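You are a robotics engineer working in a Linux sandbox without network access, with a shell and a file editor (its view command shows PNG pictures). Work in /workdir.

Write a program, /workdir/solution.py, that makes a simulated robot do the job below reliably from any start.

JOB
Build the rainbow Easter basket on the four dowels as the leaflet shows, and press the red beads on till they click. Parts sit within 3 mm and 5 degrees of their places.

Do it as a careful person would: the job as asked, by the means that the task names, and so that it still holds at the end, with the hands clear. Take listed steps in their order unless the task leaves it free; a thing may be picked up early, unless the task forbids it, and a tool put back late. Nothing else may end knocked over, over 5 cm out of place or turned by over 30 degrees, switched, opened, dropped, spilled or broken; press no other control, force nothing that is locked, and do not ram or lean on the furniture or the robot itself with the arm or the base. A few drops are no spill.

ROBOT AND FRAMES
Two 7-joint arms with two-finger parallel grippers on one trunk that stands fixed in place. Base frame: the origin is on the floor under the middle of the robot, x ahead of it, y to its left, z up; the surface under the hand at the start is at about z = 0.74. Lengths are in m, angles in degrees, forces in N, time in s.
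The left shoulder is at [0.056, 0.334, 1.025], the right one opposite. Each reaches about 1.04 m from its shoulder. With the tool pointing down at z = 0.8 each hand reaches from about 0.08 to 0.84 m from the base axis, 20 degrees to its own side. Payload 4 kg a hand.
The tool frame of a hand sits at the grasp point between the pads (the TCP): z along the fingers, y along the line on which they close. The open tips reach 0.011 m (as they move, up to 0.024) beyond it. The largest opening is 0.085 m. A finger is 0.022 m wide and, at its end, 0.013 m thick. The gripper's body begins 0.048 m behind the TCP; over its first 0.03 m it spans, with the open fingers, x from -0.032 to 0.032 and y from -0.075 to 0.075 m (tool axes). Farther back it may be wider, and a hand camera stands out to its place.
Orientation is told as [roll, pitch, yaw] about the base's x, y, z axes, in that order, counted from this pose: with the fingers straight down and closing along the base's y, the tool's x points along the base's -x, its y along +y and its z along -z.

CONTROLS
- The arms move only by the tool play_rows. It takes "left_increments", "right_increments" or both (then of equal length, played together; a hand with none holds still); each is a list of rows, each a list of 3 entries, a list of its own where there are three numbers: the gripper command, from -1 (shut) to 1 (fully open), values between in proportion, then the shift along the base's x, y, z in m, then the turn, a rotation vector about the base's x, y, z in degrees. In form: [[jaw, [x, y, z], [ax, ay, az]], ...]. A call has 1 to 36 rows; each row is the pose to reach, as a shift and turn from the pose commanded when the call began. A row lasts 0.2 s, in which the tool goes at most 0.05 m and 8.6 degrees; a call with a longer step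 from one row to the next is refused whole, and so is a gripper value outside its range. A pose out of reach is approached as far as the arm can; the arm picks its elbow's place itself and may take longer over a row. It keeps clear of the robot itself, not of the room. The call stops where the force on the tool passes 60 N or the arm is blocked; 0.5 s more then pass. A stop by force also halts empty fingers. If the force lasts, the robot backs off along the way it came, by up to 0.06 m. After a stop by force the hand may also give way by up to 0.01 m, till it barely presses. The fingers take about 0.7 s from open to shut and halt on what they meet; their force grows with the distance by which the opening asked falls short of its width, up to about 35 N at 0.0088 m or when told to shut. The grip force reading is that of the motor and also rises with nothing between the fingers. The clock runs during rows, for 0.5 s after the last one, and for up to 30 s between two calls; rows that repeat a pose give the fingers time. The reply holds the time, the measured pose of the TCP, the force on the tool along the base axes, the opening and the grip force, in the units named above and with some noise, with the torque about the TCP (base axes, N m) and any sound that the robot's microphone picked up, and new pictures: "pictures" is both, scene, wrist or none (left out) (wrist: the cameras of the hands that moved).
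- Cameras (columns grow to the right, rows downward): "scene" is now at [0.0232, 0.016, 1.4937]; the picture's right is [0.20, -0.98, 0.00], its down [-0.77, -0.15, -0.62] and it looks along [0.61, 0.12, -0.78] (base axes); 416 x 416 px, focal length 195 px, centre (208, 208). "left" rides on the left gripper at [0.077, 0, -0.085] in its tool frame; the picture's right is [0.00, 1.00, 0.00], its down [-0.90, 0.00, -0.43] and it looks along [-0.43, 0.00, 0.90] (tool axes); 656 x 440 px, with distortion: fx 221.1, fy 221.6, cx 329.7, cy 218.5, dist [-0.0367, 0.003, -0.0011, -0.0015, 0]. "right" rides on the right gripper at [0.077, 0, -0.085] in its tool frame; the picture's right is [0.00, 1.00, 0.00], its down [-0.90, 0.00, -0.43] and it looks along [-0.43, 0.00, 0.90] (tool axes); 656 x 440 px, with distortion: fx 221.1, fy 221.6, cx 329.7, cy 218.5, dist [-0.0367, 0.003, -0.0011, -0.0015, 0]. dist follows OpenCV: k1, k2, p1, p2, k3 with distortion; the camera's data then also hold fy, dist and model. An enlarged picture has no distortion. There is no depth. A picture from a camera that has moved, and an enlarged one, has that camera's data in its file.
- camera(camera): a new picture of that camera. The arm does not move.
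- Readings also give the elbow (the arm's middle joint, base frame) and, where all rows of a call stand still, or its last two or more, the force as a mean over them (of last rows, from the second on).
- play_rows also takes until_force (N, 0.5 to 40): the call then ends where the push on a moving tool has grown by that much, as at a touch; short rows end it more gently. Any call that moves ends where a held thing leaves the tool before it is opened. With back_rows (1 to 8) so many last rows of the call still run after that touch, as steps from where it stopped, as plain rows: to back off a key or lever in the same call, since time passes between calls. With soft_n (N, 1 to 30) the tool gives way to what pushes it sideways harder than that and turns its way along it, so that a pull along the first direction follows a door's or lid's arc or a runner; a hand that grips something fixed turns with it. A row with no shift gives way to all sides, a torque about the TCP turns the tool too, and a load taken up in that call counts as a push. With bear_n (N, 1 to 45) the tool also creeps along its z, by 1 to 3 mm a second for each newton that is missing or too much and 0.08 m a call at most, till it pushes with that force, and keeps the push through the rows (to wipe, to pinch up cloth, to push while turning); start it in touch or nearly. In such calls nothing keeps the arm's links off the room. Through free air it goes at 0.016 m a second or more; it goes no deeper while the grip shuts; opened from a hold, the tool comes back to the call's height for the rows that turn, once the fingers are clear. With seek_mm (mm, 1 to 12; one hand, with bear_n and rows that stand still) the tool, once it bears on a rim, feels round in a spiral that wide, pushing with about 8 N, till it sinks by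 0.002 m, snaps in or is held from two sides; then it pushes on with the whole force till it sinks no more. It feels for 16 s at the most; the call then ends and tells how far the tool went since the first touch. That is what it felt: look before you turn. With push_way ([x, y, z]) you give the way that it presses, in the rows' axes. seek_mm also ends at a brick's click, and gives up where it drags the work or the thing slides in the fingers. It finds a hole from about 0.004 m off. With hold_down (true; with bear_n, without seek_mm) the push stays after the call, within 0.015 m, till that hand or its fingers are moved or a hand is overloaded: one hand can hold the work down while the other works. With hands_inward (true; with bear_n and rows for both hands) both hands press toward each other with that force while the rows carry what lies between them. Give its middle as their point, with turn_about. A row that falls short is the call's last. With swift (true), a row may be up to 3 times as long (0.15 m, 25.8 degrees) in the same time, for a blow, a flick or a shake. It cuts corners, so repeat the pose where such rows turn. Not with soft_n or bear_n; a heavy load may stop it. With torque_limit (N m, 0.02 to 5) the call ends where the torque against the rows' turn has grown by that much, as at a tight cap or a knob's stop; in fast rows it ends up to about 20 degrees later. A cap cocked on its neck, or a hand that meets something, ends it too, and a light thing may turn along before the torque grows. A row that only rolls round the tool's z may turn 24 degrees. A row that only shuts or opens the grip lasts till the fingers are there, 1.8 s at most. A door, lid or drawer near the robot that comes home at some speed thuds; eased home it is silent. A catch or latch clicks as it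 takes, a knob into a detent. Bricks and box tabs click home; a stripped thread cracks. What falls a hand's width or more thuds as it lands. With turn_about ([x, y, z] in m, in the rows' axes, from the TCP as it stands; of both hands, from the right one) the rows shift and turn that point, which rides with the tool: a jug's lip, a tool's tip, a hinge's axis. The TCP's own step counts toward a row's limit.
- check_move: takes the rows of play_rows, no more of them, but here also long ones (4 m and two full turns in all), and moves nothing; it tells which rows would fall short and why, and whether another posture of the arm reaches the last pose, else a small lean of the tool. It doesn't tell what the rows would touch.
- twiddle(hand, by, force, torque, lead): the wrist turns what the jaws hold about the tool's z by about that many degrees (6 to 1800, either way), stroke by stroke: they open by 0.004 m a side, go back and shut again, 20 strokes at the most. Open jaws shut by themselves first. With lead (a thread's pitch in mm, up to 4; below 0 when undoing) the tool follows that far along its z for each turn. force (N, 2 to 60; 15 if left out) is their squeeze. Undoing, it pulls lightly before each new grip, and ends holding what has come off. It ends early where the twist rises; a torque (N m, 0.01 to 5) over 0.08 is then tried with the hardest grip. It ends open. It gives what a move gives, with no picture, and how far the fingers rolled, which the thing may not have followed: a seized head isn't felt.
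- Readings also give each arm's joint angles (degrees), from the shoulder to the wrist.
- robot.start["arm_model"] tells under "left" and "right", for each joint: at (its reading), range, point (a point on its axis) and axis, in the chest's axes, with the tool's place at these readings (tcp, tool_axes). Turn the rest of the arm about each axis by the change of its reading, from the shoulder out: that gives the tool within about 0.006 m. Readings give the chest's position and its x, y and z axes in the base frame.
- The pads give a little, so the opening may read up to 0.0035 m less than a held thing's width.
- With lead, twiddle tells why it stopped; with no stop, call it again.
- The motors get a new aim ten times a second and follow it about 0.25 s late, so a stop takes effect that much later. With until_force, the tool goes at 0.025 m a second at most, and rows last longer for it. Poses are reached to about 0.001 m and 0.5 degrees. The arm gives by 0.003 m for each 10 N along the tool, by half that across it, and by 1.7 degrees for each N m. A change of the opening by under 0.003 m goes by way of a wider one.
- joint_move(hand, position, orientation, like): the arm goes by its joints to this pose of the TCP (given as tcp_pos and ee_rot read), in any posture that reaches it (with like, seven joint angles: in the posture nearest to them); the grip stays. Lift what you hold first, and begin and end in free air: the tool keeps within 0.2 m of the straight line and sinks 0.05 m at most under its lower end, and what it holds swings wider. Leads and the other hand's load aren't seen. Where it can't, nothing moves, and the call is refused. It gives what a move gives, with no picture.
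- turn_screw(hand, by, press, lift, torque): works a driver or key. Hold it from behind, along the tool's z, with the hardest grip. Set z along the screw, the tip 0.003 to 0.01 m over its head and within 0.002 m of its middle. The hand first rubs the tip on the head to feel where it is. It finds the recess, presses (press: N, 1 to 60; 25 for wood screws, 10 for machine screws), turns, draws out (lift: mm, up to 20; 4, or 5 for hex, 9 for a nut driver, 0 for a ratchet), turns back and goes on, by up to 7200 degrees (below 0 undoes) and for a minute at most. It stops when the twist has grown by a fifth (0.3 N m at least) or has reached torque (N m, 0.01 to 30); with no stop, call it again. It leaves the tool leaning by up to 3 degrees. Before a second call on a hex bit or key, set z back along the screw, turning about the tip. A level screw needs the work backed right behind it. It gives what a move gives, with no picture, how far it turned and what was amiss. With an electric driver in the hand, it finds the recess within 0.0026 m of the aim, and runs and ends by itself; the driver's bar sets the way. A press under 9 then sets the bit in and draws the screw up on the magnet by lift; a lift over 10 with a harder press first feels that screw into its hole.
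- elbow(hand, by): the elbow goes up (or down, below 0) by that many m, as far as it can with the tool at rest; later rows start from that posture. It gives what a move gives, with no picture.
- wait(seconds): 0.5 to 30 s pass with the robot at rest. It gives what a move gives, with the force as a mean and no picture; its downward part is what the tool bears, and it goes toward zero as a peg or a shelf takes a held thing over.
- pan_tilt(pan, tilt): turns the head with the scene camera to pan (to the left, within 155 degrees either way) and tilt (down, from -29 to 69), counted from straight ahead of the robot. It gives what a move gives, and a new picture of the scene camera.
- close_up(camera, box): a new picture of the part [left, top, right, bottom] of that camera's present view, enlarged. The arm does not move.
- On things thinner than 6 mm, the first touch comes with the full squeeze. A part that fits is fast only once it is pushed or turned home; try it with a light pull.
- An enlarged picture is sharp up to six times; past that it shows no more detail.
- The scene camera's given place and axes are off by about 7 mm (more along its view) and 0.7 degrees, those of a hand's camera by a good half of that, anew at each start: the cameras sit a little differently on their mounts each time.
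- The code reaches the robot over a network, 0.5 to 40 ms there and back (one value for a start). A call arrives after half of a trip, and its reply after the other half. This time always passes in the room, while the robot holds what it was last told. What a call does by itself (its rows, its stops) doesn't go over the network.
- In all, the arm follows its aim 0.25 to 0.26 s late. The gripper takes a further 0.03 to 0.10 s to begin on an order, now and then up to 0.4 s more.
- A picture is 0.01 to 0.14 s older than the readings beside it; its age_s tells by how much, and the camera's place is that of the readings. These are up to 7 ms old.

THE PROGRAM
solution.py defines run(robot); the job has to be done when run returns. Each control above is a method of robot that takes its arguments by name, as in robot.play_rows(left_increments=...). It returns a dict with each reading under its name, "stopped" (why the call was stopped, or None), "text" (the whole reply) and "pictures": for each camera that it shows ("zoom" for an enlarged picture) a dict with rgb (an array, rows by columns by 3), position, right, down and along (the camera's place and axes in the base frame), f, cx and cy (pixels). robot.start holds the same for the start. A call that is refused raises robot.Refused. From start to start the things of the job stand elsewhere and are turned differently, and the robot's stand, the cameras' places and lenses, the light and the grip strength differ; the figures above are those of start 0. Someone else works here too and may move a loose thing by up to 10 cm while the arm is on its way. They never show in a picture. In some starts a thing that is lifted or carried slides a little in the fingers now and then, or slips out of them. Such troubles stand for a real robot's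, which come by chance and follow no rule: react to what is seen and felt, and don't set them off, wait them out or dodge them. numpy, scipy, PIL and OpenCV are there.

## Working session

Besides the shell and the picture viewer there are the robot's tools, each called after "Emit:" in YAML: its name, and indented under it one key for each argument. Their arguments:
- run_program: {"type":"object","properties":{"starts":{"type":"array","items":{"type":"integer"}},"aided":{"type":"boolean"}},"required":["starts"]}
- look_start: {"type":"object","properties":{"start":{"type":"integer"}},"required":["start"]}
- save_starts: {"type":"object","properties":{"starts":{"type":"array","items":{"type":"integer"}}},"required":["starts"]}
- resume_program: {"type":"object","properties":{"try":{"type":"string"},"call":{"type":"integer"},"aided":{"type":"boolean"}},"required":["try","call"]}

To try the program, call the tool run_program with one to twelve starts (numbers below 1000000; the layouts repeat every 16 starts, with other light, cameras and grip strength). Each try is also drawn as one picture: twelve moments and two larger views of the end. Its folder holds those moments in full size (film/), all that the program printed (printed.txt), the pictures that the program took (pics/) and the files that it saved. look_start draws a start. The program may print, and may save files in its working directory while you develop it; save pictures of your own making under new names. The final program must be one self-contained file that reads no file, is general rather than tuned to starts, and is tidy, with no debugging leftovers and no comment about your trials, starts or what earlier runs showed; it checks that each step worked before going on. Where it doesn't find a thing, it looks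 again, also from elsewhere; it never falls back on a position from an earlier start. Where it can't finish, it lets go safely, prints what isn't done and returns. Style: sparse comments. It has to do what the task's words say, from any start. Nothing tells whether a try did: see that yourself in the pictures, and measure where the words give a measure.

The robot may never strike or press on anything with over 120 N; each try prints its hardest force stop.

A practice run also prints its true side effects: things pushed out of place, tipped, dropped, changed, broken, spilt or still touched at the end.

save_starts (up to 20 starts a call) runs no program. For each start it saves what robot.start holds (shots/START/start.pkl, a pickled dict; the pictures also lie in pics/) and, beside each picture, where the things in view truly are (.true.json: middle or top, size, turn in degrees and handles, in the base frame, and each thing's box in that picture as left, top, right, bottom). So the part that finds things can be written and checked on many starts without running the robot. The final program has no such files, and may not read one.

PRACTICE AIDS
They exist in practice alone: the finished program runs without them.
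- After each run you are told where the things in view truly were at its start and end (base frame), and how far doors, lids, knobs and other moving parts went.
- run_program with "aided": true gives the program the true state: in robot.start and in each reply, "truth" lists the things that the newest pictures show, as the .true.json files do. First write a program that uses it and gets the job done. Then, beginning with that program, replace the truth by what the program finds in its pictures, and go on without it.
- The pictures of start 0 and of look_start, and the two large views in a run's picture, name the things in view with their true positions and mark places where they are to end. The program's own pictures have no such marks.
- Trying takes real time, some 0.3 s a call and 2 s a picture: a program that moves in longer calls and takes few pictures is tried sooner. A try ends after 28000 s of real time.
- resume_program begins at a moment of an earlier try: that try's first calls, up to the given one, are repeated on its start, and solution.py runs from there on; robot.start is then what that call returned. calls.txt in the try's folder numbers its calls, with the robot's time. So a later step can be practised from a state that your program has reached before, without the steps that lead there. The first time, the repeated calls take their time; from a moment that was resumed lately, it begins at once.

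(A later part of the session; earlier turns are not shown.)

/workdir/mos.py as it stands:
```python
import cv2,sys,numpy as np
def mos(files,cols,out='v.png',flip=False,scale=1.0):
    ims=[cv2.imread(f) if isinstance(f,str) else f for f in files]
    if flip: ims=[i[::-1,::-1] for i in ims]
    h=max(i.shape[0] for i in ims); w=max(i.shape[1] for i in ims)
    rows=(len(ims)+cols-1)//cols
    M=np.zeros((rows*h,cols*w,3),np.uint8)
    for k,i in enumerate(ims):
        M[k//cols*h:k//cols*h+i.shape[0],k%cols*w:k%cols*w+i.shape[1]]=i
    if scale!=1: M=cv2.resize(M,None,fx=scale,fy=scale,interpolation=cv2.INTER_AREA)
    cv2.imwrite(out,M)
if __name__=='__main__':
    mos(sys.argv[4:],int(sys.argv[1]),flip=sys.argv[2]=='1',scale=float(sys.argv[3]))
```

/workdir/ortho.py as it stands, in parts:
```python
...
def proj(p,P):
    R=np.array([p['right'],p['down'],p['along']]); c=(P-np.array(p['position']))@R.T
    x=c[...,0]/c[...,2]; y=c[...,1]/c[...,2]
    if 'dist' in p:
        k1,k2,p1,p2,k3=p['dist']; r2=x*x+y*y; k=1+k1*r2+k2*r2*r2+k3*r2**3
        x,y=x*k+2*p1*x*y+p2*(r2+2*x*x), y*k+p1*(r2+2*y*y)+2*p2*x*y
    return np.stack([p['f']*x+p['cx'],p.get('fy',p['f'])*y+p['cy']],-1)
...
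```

View /workdir/v.png

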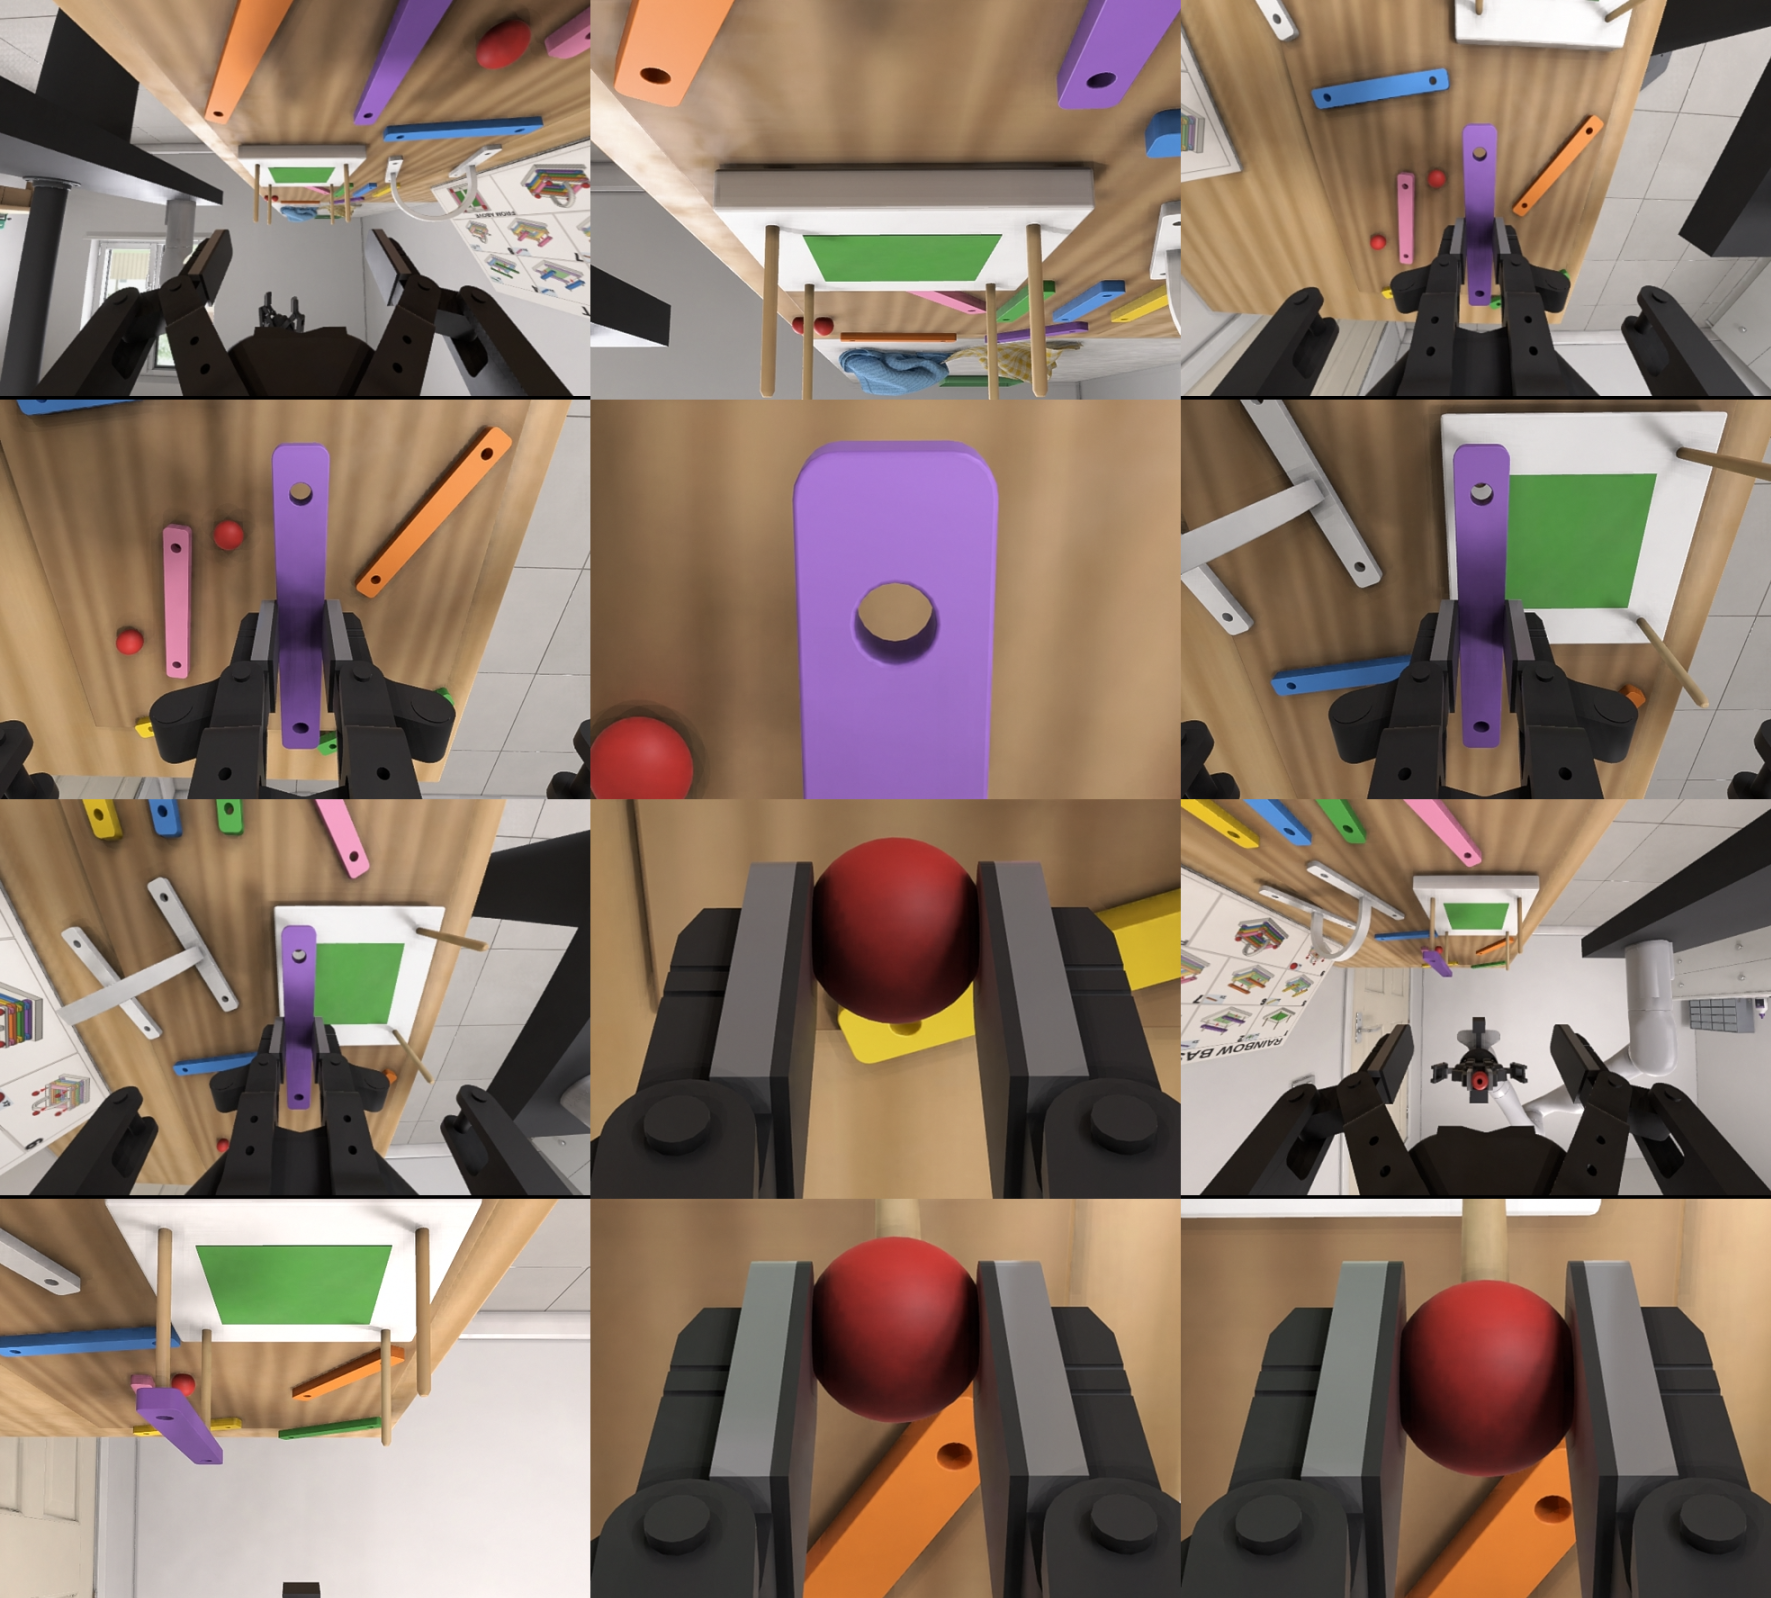

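```bash
cd /workdir; D=runs/006_start0; grep -n "\['he" $D/printed.txt | cut -c130-; grep -m1 -n "0.778 \]" $D/printed.txt | cut -c1-200;  python3 -c "
import pickle,numpy as np,cv2
from mos import mos
L=pickle.load(open('$D/log.pkl','rb'))
a=L[0]['rgb'][130:270,400:570][::-1,::-1,::-1]
b=L[1]['rgb'][330:444,150:290][::-1,::-1,::-1]
c=L[15]['rgb'][230:350,260:400][::-1,::-1,::-1]
d=L[1]['rgb'][170:284,110:250][::-1,::-1,::-1]
mos([cv2.resize(x,None,fx=4,fy=4,interpolation=cv2.INTER_CUBIC) for x in (a,b,c,d)],2)
"
```

```text
stop=None ['heard: snap']
47: t=46.6 rt=3.0 p=[0.6925 0.4338 0.778 ] rot=[0.1, 0.0, 90.0] w=0.035 gf=0.2 F=[-0.9  0.1  0.4] T=[0.01, 0.05, -0.01] stop=stopped in row 3 (left hand): the force on the tool changed by as much as w
```

View /workdir/v.png

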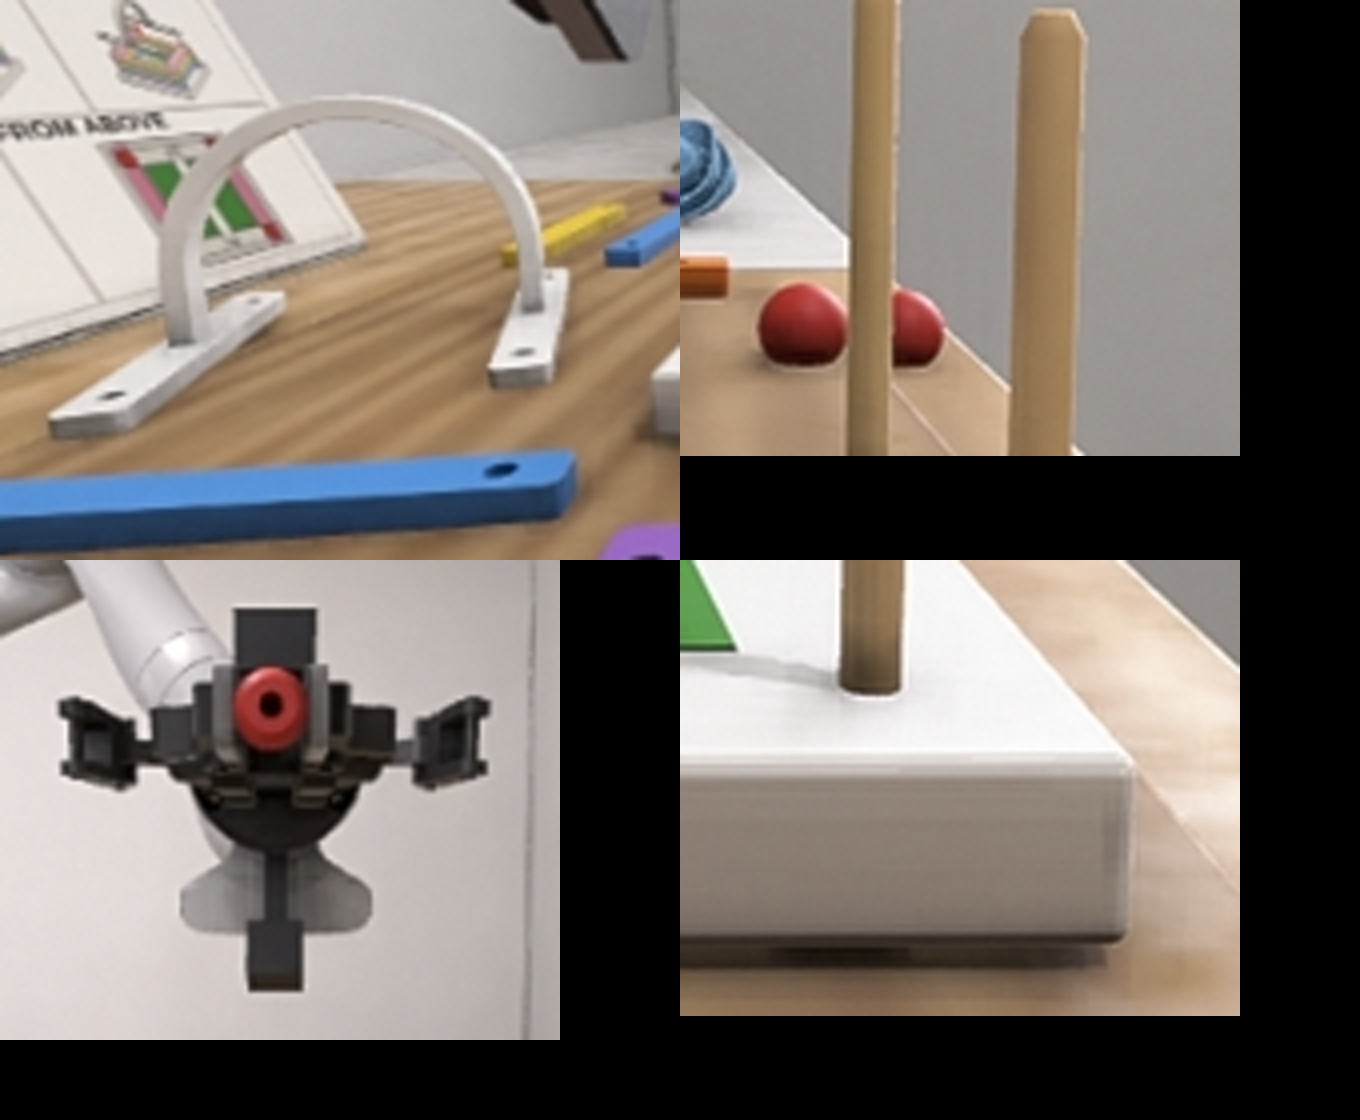

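Emit:
save_starts:
  starts: [16,17,18,19,20,21,22,23,24,25,26,27,28,29,30,31,32,33,34,35]

```text
shots/16: start.pkl, pics/000_scene.true.json, pics/000_right.true.json, pics/000_left.true.json
shots/17: start.pkl, pics/000_scene.true.json, pics/000_right.true.json, pics/000_left.true.json
shots/18: start.pkl, pics/000_scene.true.json, pics/000_right.true.json, pics/000_left.true.json
shots/19: start.pkl, pics/000_scene.true.json, pics/000_right.true.json, pics/000_left.true.json
shots/20: start.pkl, pics/000_scene.true.json, pics/000_right.true.json, pics/000_left.true.json
shots/21: start.pkl, pics/000_scene.true.json, pics/000_right.true.json, pics/000_left.true.json
shots/22: start.pkl, pics/000_scene.true.json, pics/000_right.true.json, pics/000_left.true.json
shots/23: start.pkl, pics/000_scene.true.json, pics/000_right.true.json, pics/000_left.true.json
shots/24: start.pkl, pics/000_scene.true.json, pics/000_right.true.json, pics/000_left.true.json
shots/25: start.pkl, pics/000_scene.true.json, pics/000_right.true.json, pics/000_left.true.json
shots/26: start.pkl, pics/000_scene.true.json, pics/000_right.true.json, pics/000_left.true.json
shots/27: start.pkl, pics/000_scene.true.json, pics/000_right.true.json, pics/000_left.true.json
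shots/28: start.pkl, pics/000_scene.true.json, pics/000_right.true.json, pics/000_left.true.json
shots/29: start.pkl, pics/000_scene.true.json, pics/000_right.true.json, pics/000_left.true.json
shots/30: start.pkl, pics/000_scene.true.json, pics/000_right.true.json, pics/000_left.true.json
shots/31: start.pkl, pics/000_scene.true.json, pics/000_right.true.json, pics/000_left.true.json
shots/32: start.pkl, pics/000_scene.true.json, pics/000_right.true.json, pics/000_left.true.json
shots/33: start.pkl, pics/000_scene.true.json, pics/000_right.true.json, pics/000_left.true.json
shots/34: start.pkl, pics/000_scene.true.json, pics/000_right.true.json, pics/000_left.true.json
shots/35: start.pkl, pics/000_scene.true.json, pics/000_right.true.json, pics/000_left.true.json
```

Emit:
save_starts:
  starts: [36,37,38,39,40,41,42,43,44,45,46,47,48,49,50,51,52,53,54,55]

```text
shots/36: start.pkl, pics/000_scene.true.json, pics/000_right.true.json, pics/000_left.true.json
shots/37: start.pkl, pics/000_scene.true.json, pics/000_right.true.json, pics/000_left.true.json
shots/38: start.pkl, pics/000_scene.true.json, pics/000_right.true.json, pics/000_left.true.json
shots/39: start.pkl, pics/000_scene.true.json, pics/000_right.true.json, pics/000_left.true.json
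shots/40: start.pkl, pics/000_scene.true.json, pics/000_right.true.json, pics/000_left.true.json
shots/41: start.pkl, pics/000_scene.true.json, pics/000_right.true.json, pics/000_left.true.json
shots/42: start.pkl, pics/000_scene.true.json, pics/000_right.true.json, pics/000_left.true.json
shots/43: start.pkl, pics/000_scene.true.json, pics/000_right.true.json, pics/000_left.true.json
shots/44: start.pkl, pics/000_scene.true.json, pics/000_right.true.json, pics/000_left.true.json
shots/45: start.pkl, pics/000_scene.true.json, pics/000_right.true.json, pics/000_left.true.json
shots/46: start.pkl, pics/000_scene.true.json, pics/000_right.true.json, pics/000_left.true.json
shots/47: start.pkl, pics/000_scene.true.json, pics/000_right.true.json, pics/000_left.true.json
shots/48: start.pkl, pics/000_scene.true.json, pics/000_right.true.json, pics/000_left.true.json
shots/49: start.pkl, pics/000_scene.true.json, pics/000_right.true.json, pics/000_left.true.json
shots/50: start.pkl, pics/000_scene.true.json, pics/000_right.true.json, pics/000_left.true.json
shots/51: start.pkl, pics/000_scene.true.json, pics/000_right.true.json, pics/000_left.true.json
shots/52: start.pkl, pics/000_scene.true.json, pics/000_right.true.json, pics/000_left.true.json
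shots/53: start.pkl, pics/000_scene.true.json, pics/000_right.true.json, pics/000_left.true.json
shots/54: start.pkl, pics/000_scene.true.json, pics/000_right.true.json, pics/000_left.true.json
shots/55: start.pkl, pics/000_scene.true.json, pics/000_right.true.json, pics/000_left.true.json
```

```bash
cd /workdir; cat > dev/col.py <<'E'
import sys; sys.path.insert(0,'/workdir')
import pickle,numpy as np,cv2,json
from ortho import proj
from mos import mos
np.set_printoptions(suppress=True,linewidth=200,precision=2)
canv=[np.full((700,1400,3),40,np.uint8) for _ in range(2)]
rng=np.random.default_rng(0)
same=[]
for s in range(56):
    d=pickle.load(open(f'shots/{s}/start.pkl','rb'))
    T=json.load(open(f'shots/{s}/pics/000_scene.true.json'))['things']
    T0=json.load(open(f'shots/{s%16}/pics/000_scene.true.json'))['things']
    same.append(T[0]['centre']==T0[0]['centre'] and T[1]['centre']==T0[1]['centre'])
    b=[t for t in T if 'base' in t['name']][0]
    for c in ('left','right'):
        p=d['pictures'][c]; im=p['rgb'].astype(float)
        def at(P):
            uv=np.round(proj(p,np.atleast_2d(P))).astype(int); ok=(uv[:,0]>=0)&(uv[:,0]<656)&(uv[:,1]>=0)&(uv[:,1]<235)
            return im[uv[ok,1],uv[ok,0]]
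        a=np.radians(b['yaw'])+np.arange(4)*np.pi/2
        W=at(np.c_[b['centre'][0]+.06*np.cos(a),b['centre'][1]+.06*np.sin(a),np.full(4,.767)])
        if len(W)==0: continue
        w=np.median(W,0); 
        if s<24: print(s,c,w,end=' | ' if c=='left' else '\n')
        C=[]
        for t in T:
            if 'slat' in t['name']:
                a=np.radians(t['yaw']); u=np.linspace(-.04,.04,5); v=at(np.c_[t['centre'][0]+u*np.cos(a),t['centre'][1]+u*np.sin(a),np.full(5,.756)])
                if len(v): C.append(np.median(v,0))
            if 'bead' in t['name']: C+=list(at(t['centre']))
        C+=list(at(np.c_[b['centre'][0]+rng.uniform(-.08,.3,40),b['centre'][1]+rng.uniform(-.45,.45,40),np.full(40,.748)]))
        C=np.array(C)
        for k,g in enumerate((np.ones(3),w.mean()/w)):
            hsv=cv2.cvtColor((C*g/255).astype(np.float32)[None],cv2.COLOR_RGB2HSV)[0]
            for (h,sa,v),col in zip(hsv,C):
                h=(h+180)%360-180
                cv2.circle(canv[k],(int(700+h*4.2),int(690-sa*680)),2,tuple(int(x) for x in col[::-1]),-1)
for c in canv:
    for h in range(-160,161,20): cv2.putText(c,str(h),(int(690+h*4.2),695),0,.4,(255,255,255)); cv2.line(c,(int(700+h*4.2),0),(int(700+h*4.2),680),(70,70,70))
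    for sa in range(1,10): cv2.putText(c,str(sa/10),(0,int(690-sa*68)),0,.4,(255,255,255)); cv2.line(c,(20,int(690-sa*68)),(1400,int(690-sa*68)),(70,70,70))
mos(canv,1); print(same)
E
python3 dev/col.py
```

```text
0 left [254.5 252.5 251.5] | 0 right [255. 255. 255.]
1 left [254.5 248.  233. ] | 1 right [255.  254.5 251. ]
2 left [230. 231. 232.] | 2 right [255. 255. 255.]
3 left [252.5 252.  250.5] | 3 right [224.  221.5 221. ]
4 left [255. 255. 255.] | 4 right [255.  251.5 253. ]
5 left [200.  201.  205.5] | 5 right [210.5 207.  206. ]
6 left [213.5 216.5 222. ] | 6 right [215.  215.5 218.5]
7 left [201. 197. 193.] | 7 right [184.  186.5 189.5]
8 left [227.  218.5 209. ] | 8 right [254.  242.5 220.5]
9 left [255. 255. 255.] | 9 right [221. 220. 221.]
10 left [210.  211.5 208. ] | 10 right [197.  190.  181.5]
11 left [251. 250. 255.] | 11 right [250.  247.5 251.5]
12 left [228. 218. 201.] | 12 right [224.5 216.  202.5]
13 left [245.5 250.  246.5] | 13 right [255. 255. 255.]
14 left [240.5 236.5 233. ] | 14 right [213.  204.5 201. ]
15 left [233.5 222.5 214.5] | 15 right [191.  178.5 172.5]
16 left [242.5 235.5 222.5] | 16 right [255.  254.5 254. ]
17 left [206.5 201.5 196. ] | 17 right [210.5 204.5 200.5]
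18 left [229.5 228.  216. ] | 18 right [255. 255. 255.]
19 left [246.5 237.  231. ] | 19 right [254.  254.5 255. ]
20 left [227.  226.5 225.5] | 20 right [229.  220.5 215. ]
21 left [213.  190.5 177. ] | 21 right [190.  185.5 175.5]
22 left [221.  211.  202.5] | 22 right [254.5 247.  241. ]
23 left [202.  185.5 176. ] | 23 right [175.5 157.  145.5]
[True, True, True, True, True, True, True, True, True, True, True, True, True, True, True, True, True, True, True, False, True, True, True, True, True, True, True, True, False, True, True, True, True, True, True, True, True, True, True, True, True, True, True, True, False, True, True, True, True, True, True, True, True, True, True, True]
```

View /workdir/v.png

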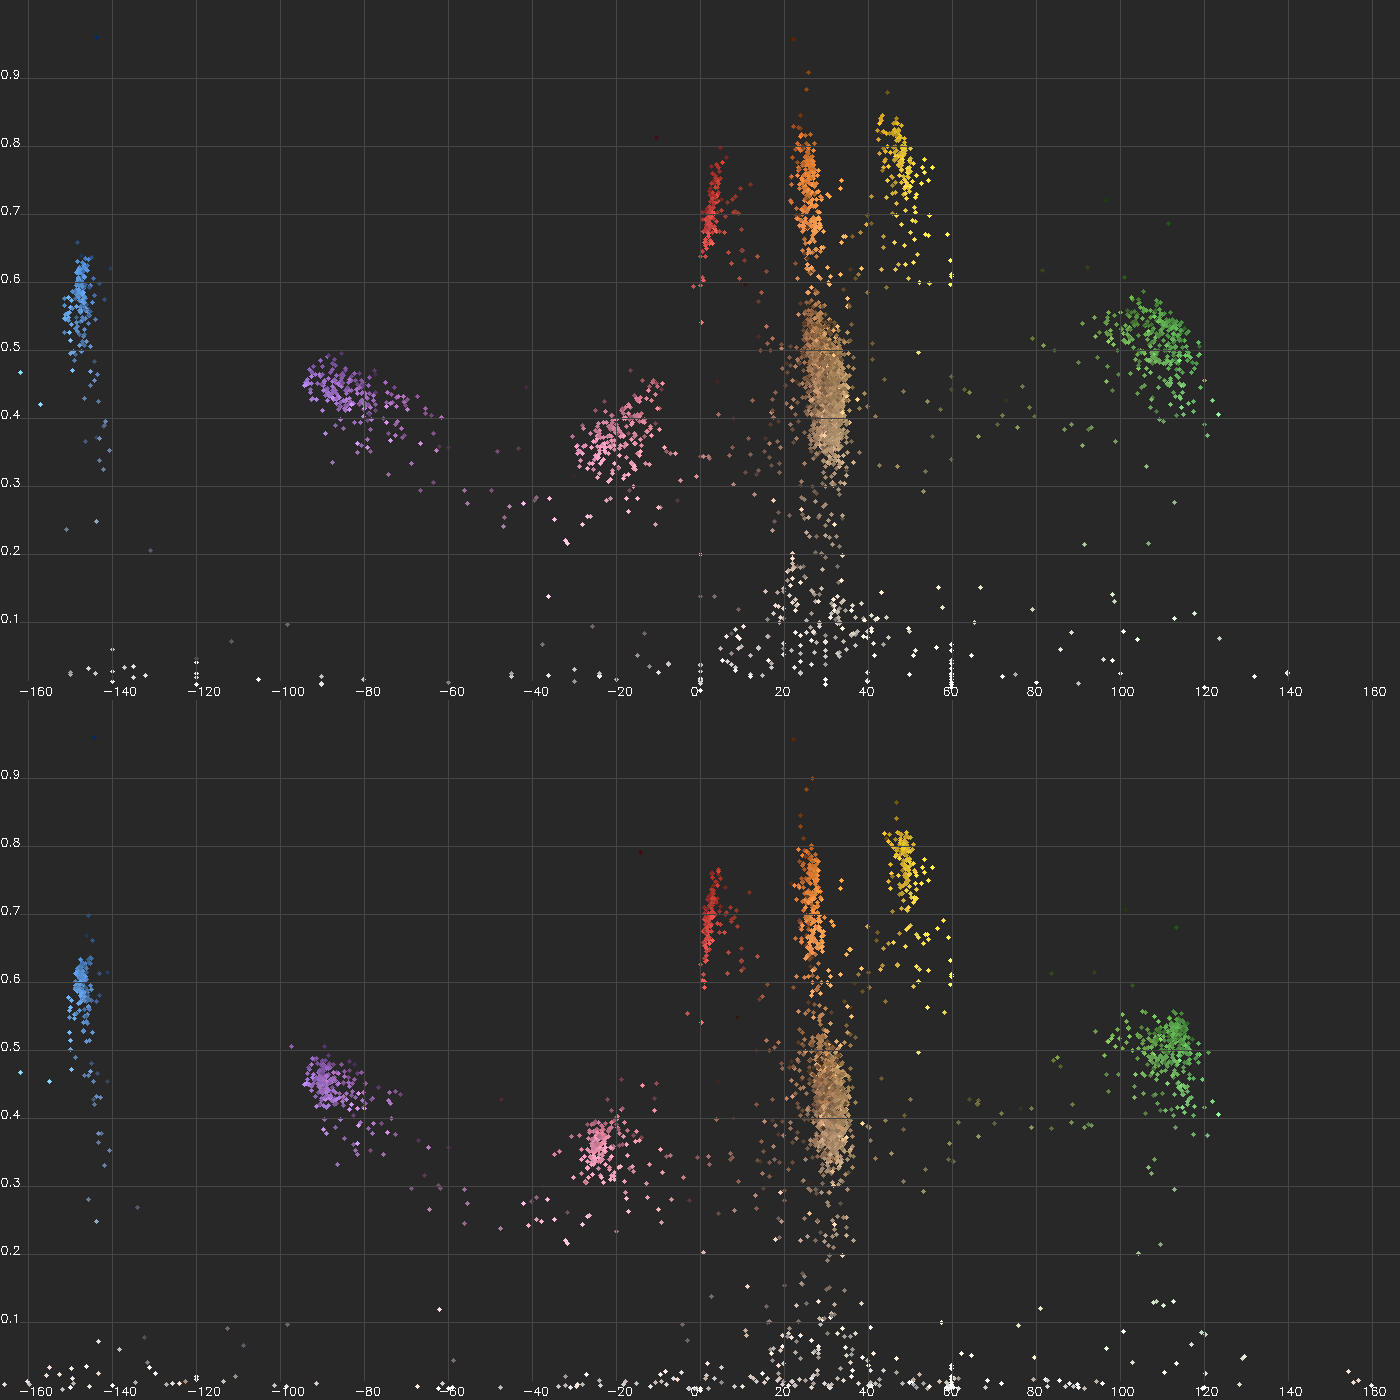

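```bash
cd /workdir; mkdir -p src; cat > src/a_geom.py <<'E'
"""Builds the rainbow Easter basket: six crosswise pairs of slats, the hoop and four beads."""
import itertools
from functools import cached_property

import cv2
import numpy as np
from scipy.optimize import least_squares
from scipy.spatial.transform import Rotation

UP = np.array([0.0, 0.0, 1.0])
DOWNWARD = np.diag([-1.0, 1.0, -1.0])


class Trouble(Exception):
    """A step that could not be done."""


# ---------------------------------------------------------------- poses

def turn(degrees):
    return Rotation.from_rotvec(degrees, degrees=True).as_matrix()


def turn_of(matrix):
    return Rotation.from_matrix(matrix).as_rotvec(degrees=True)


def pose(position=(0, 0, 0), axes=None):
    T = np.eye(4)
    T[:3, 3] = position
    if axes is not None:
        T[:3, :3] = axes
    return T


def level(position, yaw):
    return pose(position, turn(yaw * UP))


def inverse(T):
    return pose(-T[:3, :3].T @ T[:3, 3], T[:3, :3].T)


def place(T, points):
    return np.asarray(points) @ T[:3, :3].T + T[:3, 3]


def shifted(T, by):
    return pose(T[:3, 3] + by, T[:3, :3])


def turned_about(T, point, degrees):
    R = turn(degrees)
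    return pose(point + R @ (T[:3, 3] - point), R @ T[:3, :3])


def yaw_of(T):
    return np.degrees(np.arctan2(T[1, 0], T[0, 0]))


def wrap(angle, period=360.0):
    return (angle + period / 2) % period - period / 2


def unit(v):
    return v / (np.linalg.norm(v, axis=-1, keepdims=True) + 1e-12)


def tool_axes(yaw, lean=(0, 0, 0)):
    return turn(np.asarray(lean, float)) @ turn(yaw * UP) @ DOWNWARD


def yaw_and_lean(axes):
    """Splits a tool orientation into a yaw and a lean about a level axis."""
    back = -axes[:, 2]
    lean = unit(np.cross(UP, back)) * np.degrees(np.arccos(np.clip(back[2], -1, 1)))
    return turn_of(turn(-lean) @ axes @ DOWNWARD)[2], lean
E
cat > src/c_arm.py <<'E'


# ---------------------------------------------------------------- arms

def tip_depth(opening):
    """How far the fingertips reach beyond the TCP."""
    return np.sqrt(0.055 ** 2 - (opening / 2 - 0.006) ** 2) - 0.0305


class Arm:
    WRIST = 0.31
    NEAREST, FARTHEST = 0.27, 0.722

    def __init__(self, robot, side):
        self.robot, self.side = robot, side
        self.sign = 1 if side == "left" else -1
        self.shoulder = np.array([0.056, 0.334 * self.sign, 1.025])
        self.mount = np.eye(4)
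        self.read(robot.start)
        self.aim = self.T.copy()
        self.opening = self.width

    def read(self, reply):
        def value(name):
            return np.array(reply[f"{self.side}_{name}"], float)
        axes = Rotation.from_euler("xyz", value("ee_rot"), degrees=True).as_matrix() @ DOWNWARD
        self.T = pose(value("tcp_pos"), axes)
        self.force, self.torque = value("wrist_force"), value("wrist_torque")
        self.width = float(value("gripper_width"))
        self.joints = value("joint angles")
        self.text = reply["text"]

    @property
    def position(self):
        return self.T[:3, 3]

    def polar(self, position):
        d = position[:2] - self.shoulder[:2]
        return np.hypot(*d), np.degrees(np.arctan2(d[1], d[0]))

    def easy_yaw(self, position):
        """The tool yaw that leaves the last joint in the middle of its range."""
        return self.polar(position)[1] + 180 * self.sign

    def twist(self, T):
        return wrap(yaw_and_lean(T[:3, :3])[0] - self.easy_yaw(T[:3, 3]))

    def stretch(self, T):
        return np.linalg.norm(T[:3, 3] - self.WRIST * T[:3, 2] - self.shoulder)

    def reaches(self, T):
        return self.NEAREST <= self.stretch(T) <= self.FARTHEST and abs(self.twist(T)) < 130

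    def leaned(self, T, about=None):
        """T, leaned about a point by as little as brings the wrist within reach."""
        about = T[:3, 3] if about is None else about
        axis = unit(np.cross(UP, about - self.shoulder))
        way = 1 if self.stretch(T) < self.NEAREST + 0.1 else -1
        for angle in range(40):
            leaned = turned_about(T, about, way * angle * axis)
            if self.NEAREST + 0.01 <= self.stretch(leaned) <= self.FARTHEST - 0.005:
                break
        return leaned

    def rows(self, poses):
        jaw = float(np.clip(self.opening / 0.0425 - 1, -1, 1))
        return [[jaw, (T[:3, 3] - self.aim[:3, 3]).tolist(), turn_of(T[:3, :3] @ self.aim[:3, :3].T).tolist()]
                for T in poses]

    def play(self, poses, **options):
        """Moves through the poses; False if the arm was stopped on the way."""
        while poses:
            count = 1
            while count < min(len(poses), 36):
                if np.linalg.norm(turn_of(poses[count][:3, :3] @ self.aim[:3, :3].T)) > 165:
                    break
                count += 1
            batch, poses = poses[:count], poses[count:]
            reply = self.robot.play_rows(**{f"{self.side}_increments": self.rows(batch)}, **options)
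            self.read(reply)
            if reply["stopped"]:
                self.aim = self.T.copy()
                return False
            self.aim = batch[-1].copy()
        return True

    def line(self, goal, step=0.04, start=None):
        start = self.aim if start is None else start
        shift = goal[:3, 3] - start[:3, 3]
        swing = turn_of(goal[:3, :3] @ start[:3, :3].T)
        count = int(np.ceil(max(np.linalg.norm(shift) / step, np.linalg.norm(swing) / 8, 1)))
        return [pose(start[:3, 3] + u * shift, turn(u * swing) @ start[:3, :3])
                for u in np.arange(1, count + 1) / count]

    def arc(self, start, goal):
        """A way round the shoulder that turns the wrist through the middle of its range."""
        now = -self.sign * self.joints[6]
        ends = []
        for T, twist in ((start, now + wrap(self.twist(start) - now)), (goal, self.twist(goal))):
            ends.append(np.r_[self.polar(T[:3, 3]), T[2, 3], twist, yaw_and_lean(T[:3, :3])[1]])
        for count in itertools.count(1):
            way = [start]
            for radius, bearing, z, twist, *lean in np.linspace(ends[0], ends[1], count + 1)[1:]:
                position = self.shoulder + turn(bearing * UP) @ [radius, 0, z - self.shoulder[2]]
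                way.append(pose(position, tool_axes(self.easy_yaw(position) + twist, lean)))
            spin = abs(ends[1][1] + ends[1][3] - ends[0][1] - ends[0][3])
            if spin < 8.4 * count and all(np.linalg.norm(b[:3, 3] - a[:3, 3]) < 0.049
                                          and np.linalg.norm(turn_of(b[:3, :3] @ a[:3, :3].T)) < 8.4
                                          for a, b in zip(way, way[1:])):
                return way[1:]

    def way_to(self, goal, height):
        """Up to the height, across, and down to the goal."""
        def raised(T):
            return self.leaned(shifted(T, (height - T[2, 3]) * UP)) if T[2, 3] < height - 0.003 else T
        start, over = raised(self.aim), raised(goal)
        way = [] if start is self.aim else self.line(start)
        way += self.arc(start, over)
        return way if over is goal else way + self.line(goal, start=over)

    def travel(self, goal, height):
        done = self.play(self.way_to(goal, height))
        miss = self.position - goal[:3, 3]
        if done and np.linalg.norm(miss) > 0.003:
            self.aim = self.T.copy()
            done = self.play(self.line(goal))
        return done and np.linalg.norm(self.position - goal[:3, 3]) < 0.006

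    def nudge(self, goal, gain=1.0, step=0.04, **options):
        """A short straight move that corrects what the readings show to be off."""
        error = goal[:3, 3] - self.position
        swing = turn_of(goal[:3, :3] @ self.T[:3, :3].T)
        target = pose(self.aim[:3, 3] + error * [gain, gain, 1], turn(gain * swing) @ self.aim[:3, :3])
        return self.play(self.line(target, step), **options)

    def grip(self, opening):
        self.opening = opening
        self.play([self.aim])

    def look(self, points=None, margin=12):
        """A picture, enlarged round the points if any are given."""
        view = None
        if points is not None:
            uv = self.lens.project(place(self.camera_in_tool, place(inverse(self.T), points)))
            low = np.clip(uv.min(0) - margin, 0, self.lens.size - 40)
            high = np.clip(uv.max(0) + margin, low + 40, self.lens.size)
            picture = self.robot.close_up(camera=self.side, box=[*map(int, low), *map(int, high)])["pictures"]["zoom"]
        else:
            picture = self.robot.camera(camera=self.side)["pictures"][self.side]
        return View(picture, self)
E
cat > dev/collect.py <<'E'

import pickle,time
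LOG=[]
def proj(p,P):
    R=np.array([p['right'],p['down'],p['along']]); c=(P-np.array(p['position']))@R.T
    return np.stack([p['f']*c[...,0]/c[...,2]+p['cx'],p['f']*c[...,1]/c[...,2]+p['cy']],-1)
def run(robot):
    arms={s:Arm(robot,s) for s in ('left','right')}
    truth=robot.start['truth']
    def pic(a,tag,pts=None,**kw):
        if pts is None: r=robot.camera(camera=a.side)
        else:
            c=place(inverse(a.T),pts); p=dict(position=[.077,0,-.084],right=[0,1,0],down=[-.903,0,-.43],along=[-.43,0,.903],f=221,cx=329,cy=218)
            uv=proj(p,c); lo=np.clip(uv.min(0)-20,0,[616,400]); hi=np.clip(uv.max(0)+20,lo+40,[656,440])
            r=robot.close_up(camera=a.side,box=[*map(int,lo),*map(int,hi)])
        p=dict(list(r['pictures'].values())[0]); LOG.append(dict(pic=p,tag=tag,side=a.side,T=a.T.copy(),width=a.width,truth=r.get('truth'),**kw))
    def goto(a,T,h=0.9):
        ok=a.travel(T,h)
        if not ok: print('FAIL',a.side,np.round(T[:3,3],3),a.position,a.joints,a.text.split('head pan')[1])
    def view(a,P,off,yaw,lean=(0,0,0)):
        R=tool_axes(yaw,lean); goto(a,a.leaned(pose(P-R@off,R),P))
    def park(a):
        p=a.shoulder+turn(a.sign*45*UP)@[0.42,0,0.0]; goto(a,pose(p,tool_axes(a.easy_yaw(p)-a.sign*90)),1.0)
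    B=np.array([t for t in truth if 'base' in t['name']][0]['centre']); B[2]=0.7675
    park(arms['right'])
    for a in arms.values():
        t0=time.time()
        e=a.easy_yaw(B)
        for tw,off,lean in ((-100,(.03,.06,.15),(0,0)),(-50,(.04,-.07,.17),(22,0)),(0,(.03,0,.15),(0,-22)),(50,(.04,.07,.17),(-22,0)),(100,(.03,-.06,.15),(0,0))):
            view(a,B,np.array(off),e+a.sign*tw,turn((e-180*a.sign)*UP)@[*lean,0]); pic(a,'cal')
        for dx in (0.22,0.0):
            P=B+[dx,a.sign*.25,-.02]; view(a,P,np.array([.04,0,.24]),180); pic(a,'survey')
        mine=[t for t in truth if 'base' not in t['name'] and min(arms.values(),key=lambda b:abs(b.polar(np.array(t['centre']))[0]-.45)) is a]
        odd=[t for t in mine if t['foot_top_z'][0]<.745 or 'hoop' in t['name']]
        rest=[t for t in mine if t not in odd]
        for t in odd+rest[-3:]:
            P=np.array(t['centre']); e=a.easy_yaw(P); yaw=e+wrap(t['yaw']-e,180)
            h=0.17 if 'hoop' in t['name'] else 0.125
            pts=place(level(P,t['yaw']),np.array(list(itertools.product(*[(-s/2-.01,s/2+.01) for s in t['size']]))))
            for dy in (.07,-.02):
                view(a,P,np.array([.05,dy,h]),yaw); pic(a,'look',pts,thing=t)
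        park(a); print(a.side,time.time()-t0)
    pickle.dump(LOG,open('log.pkl','wb'))
E
cat src/a_geom.py src/c_arm.py dev/collect.py > solution.py
```

```text
(no output)
```

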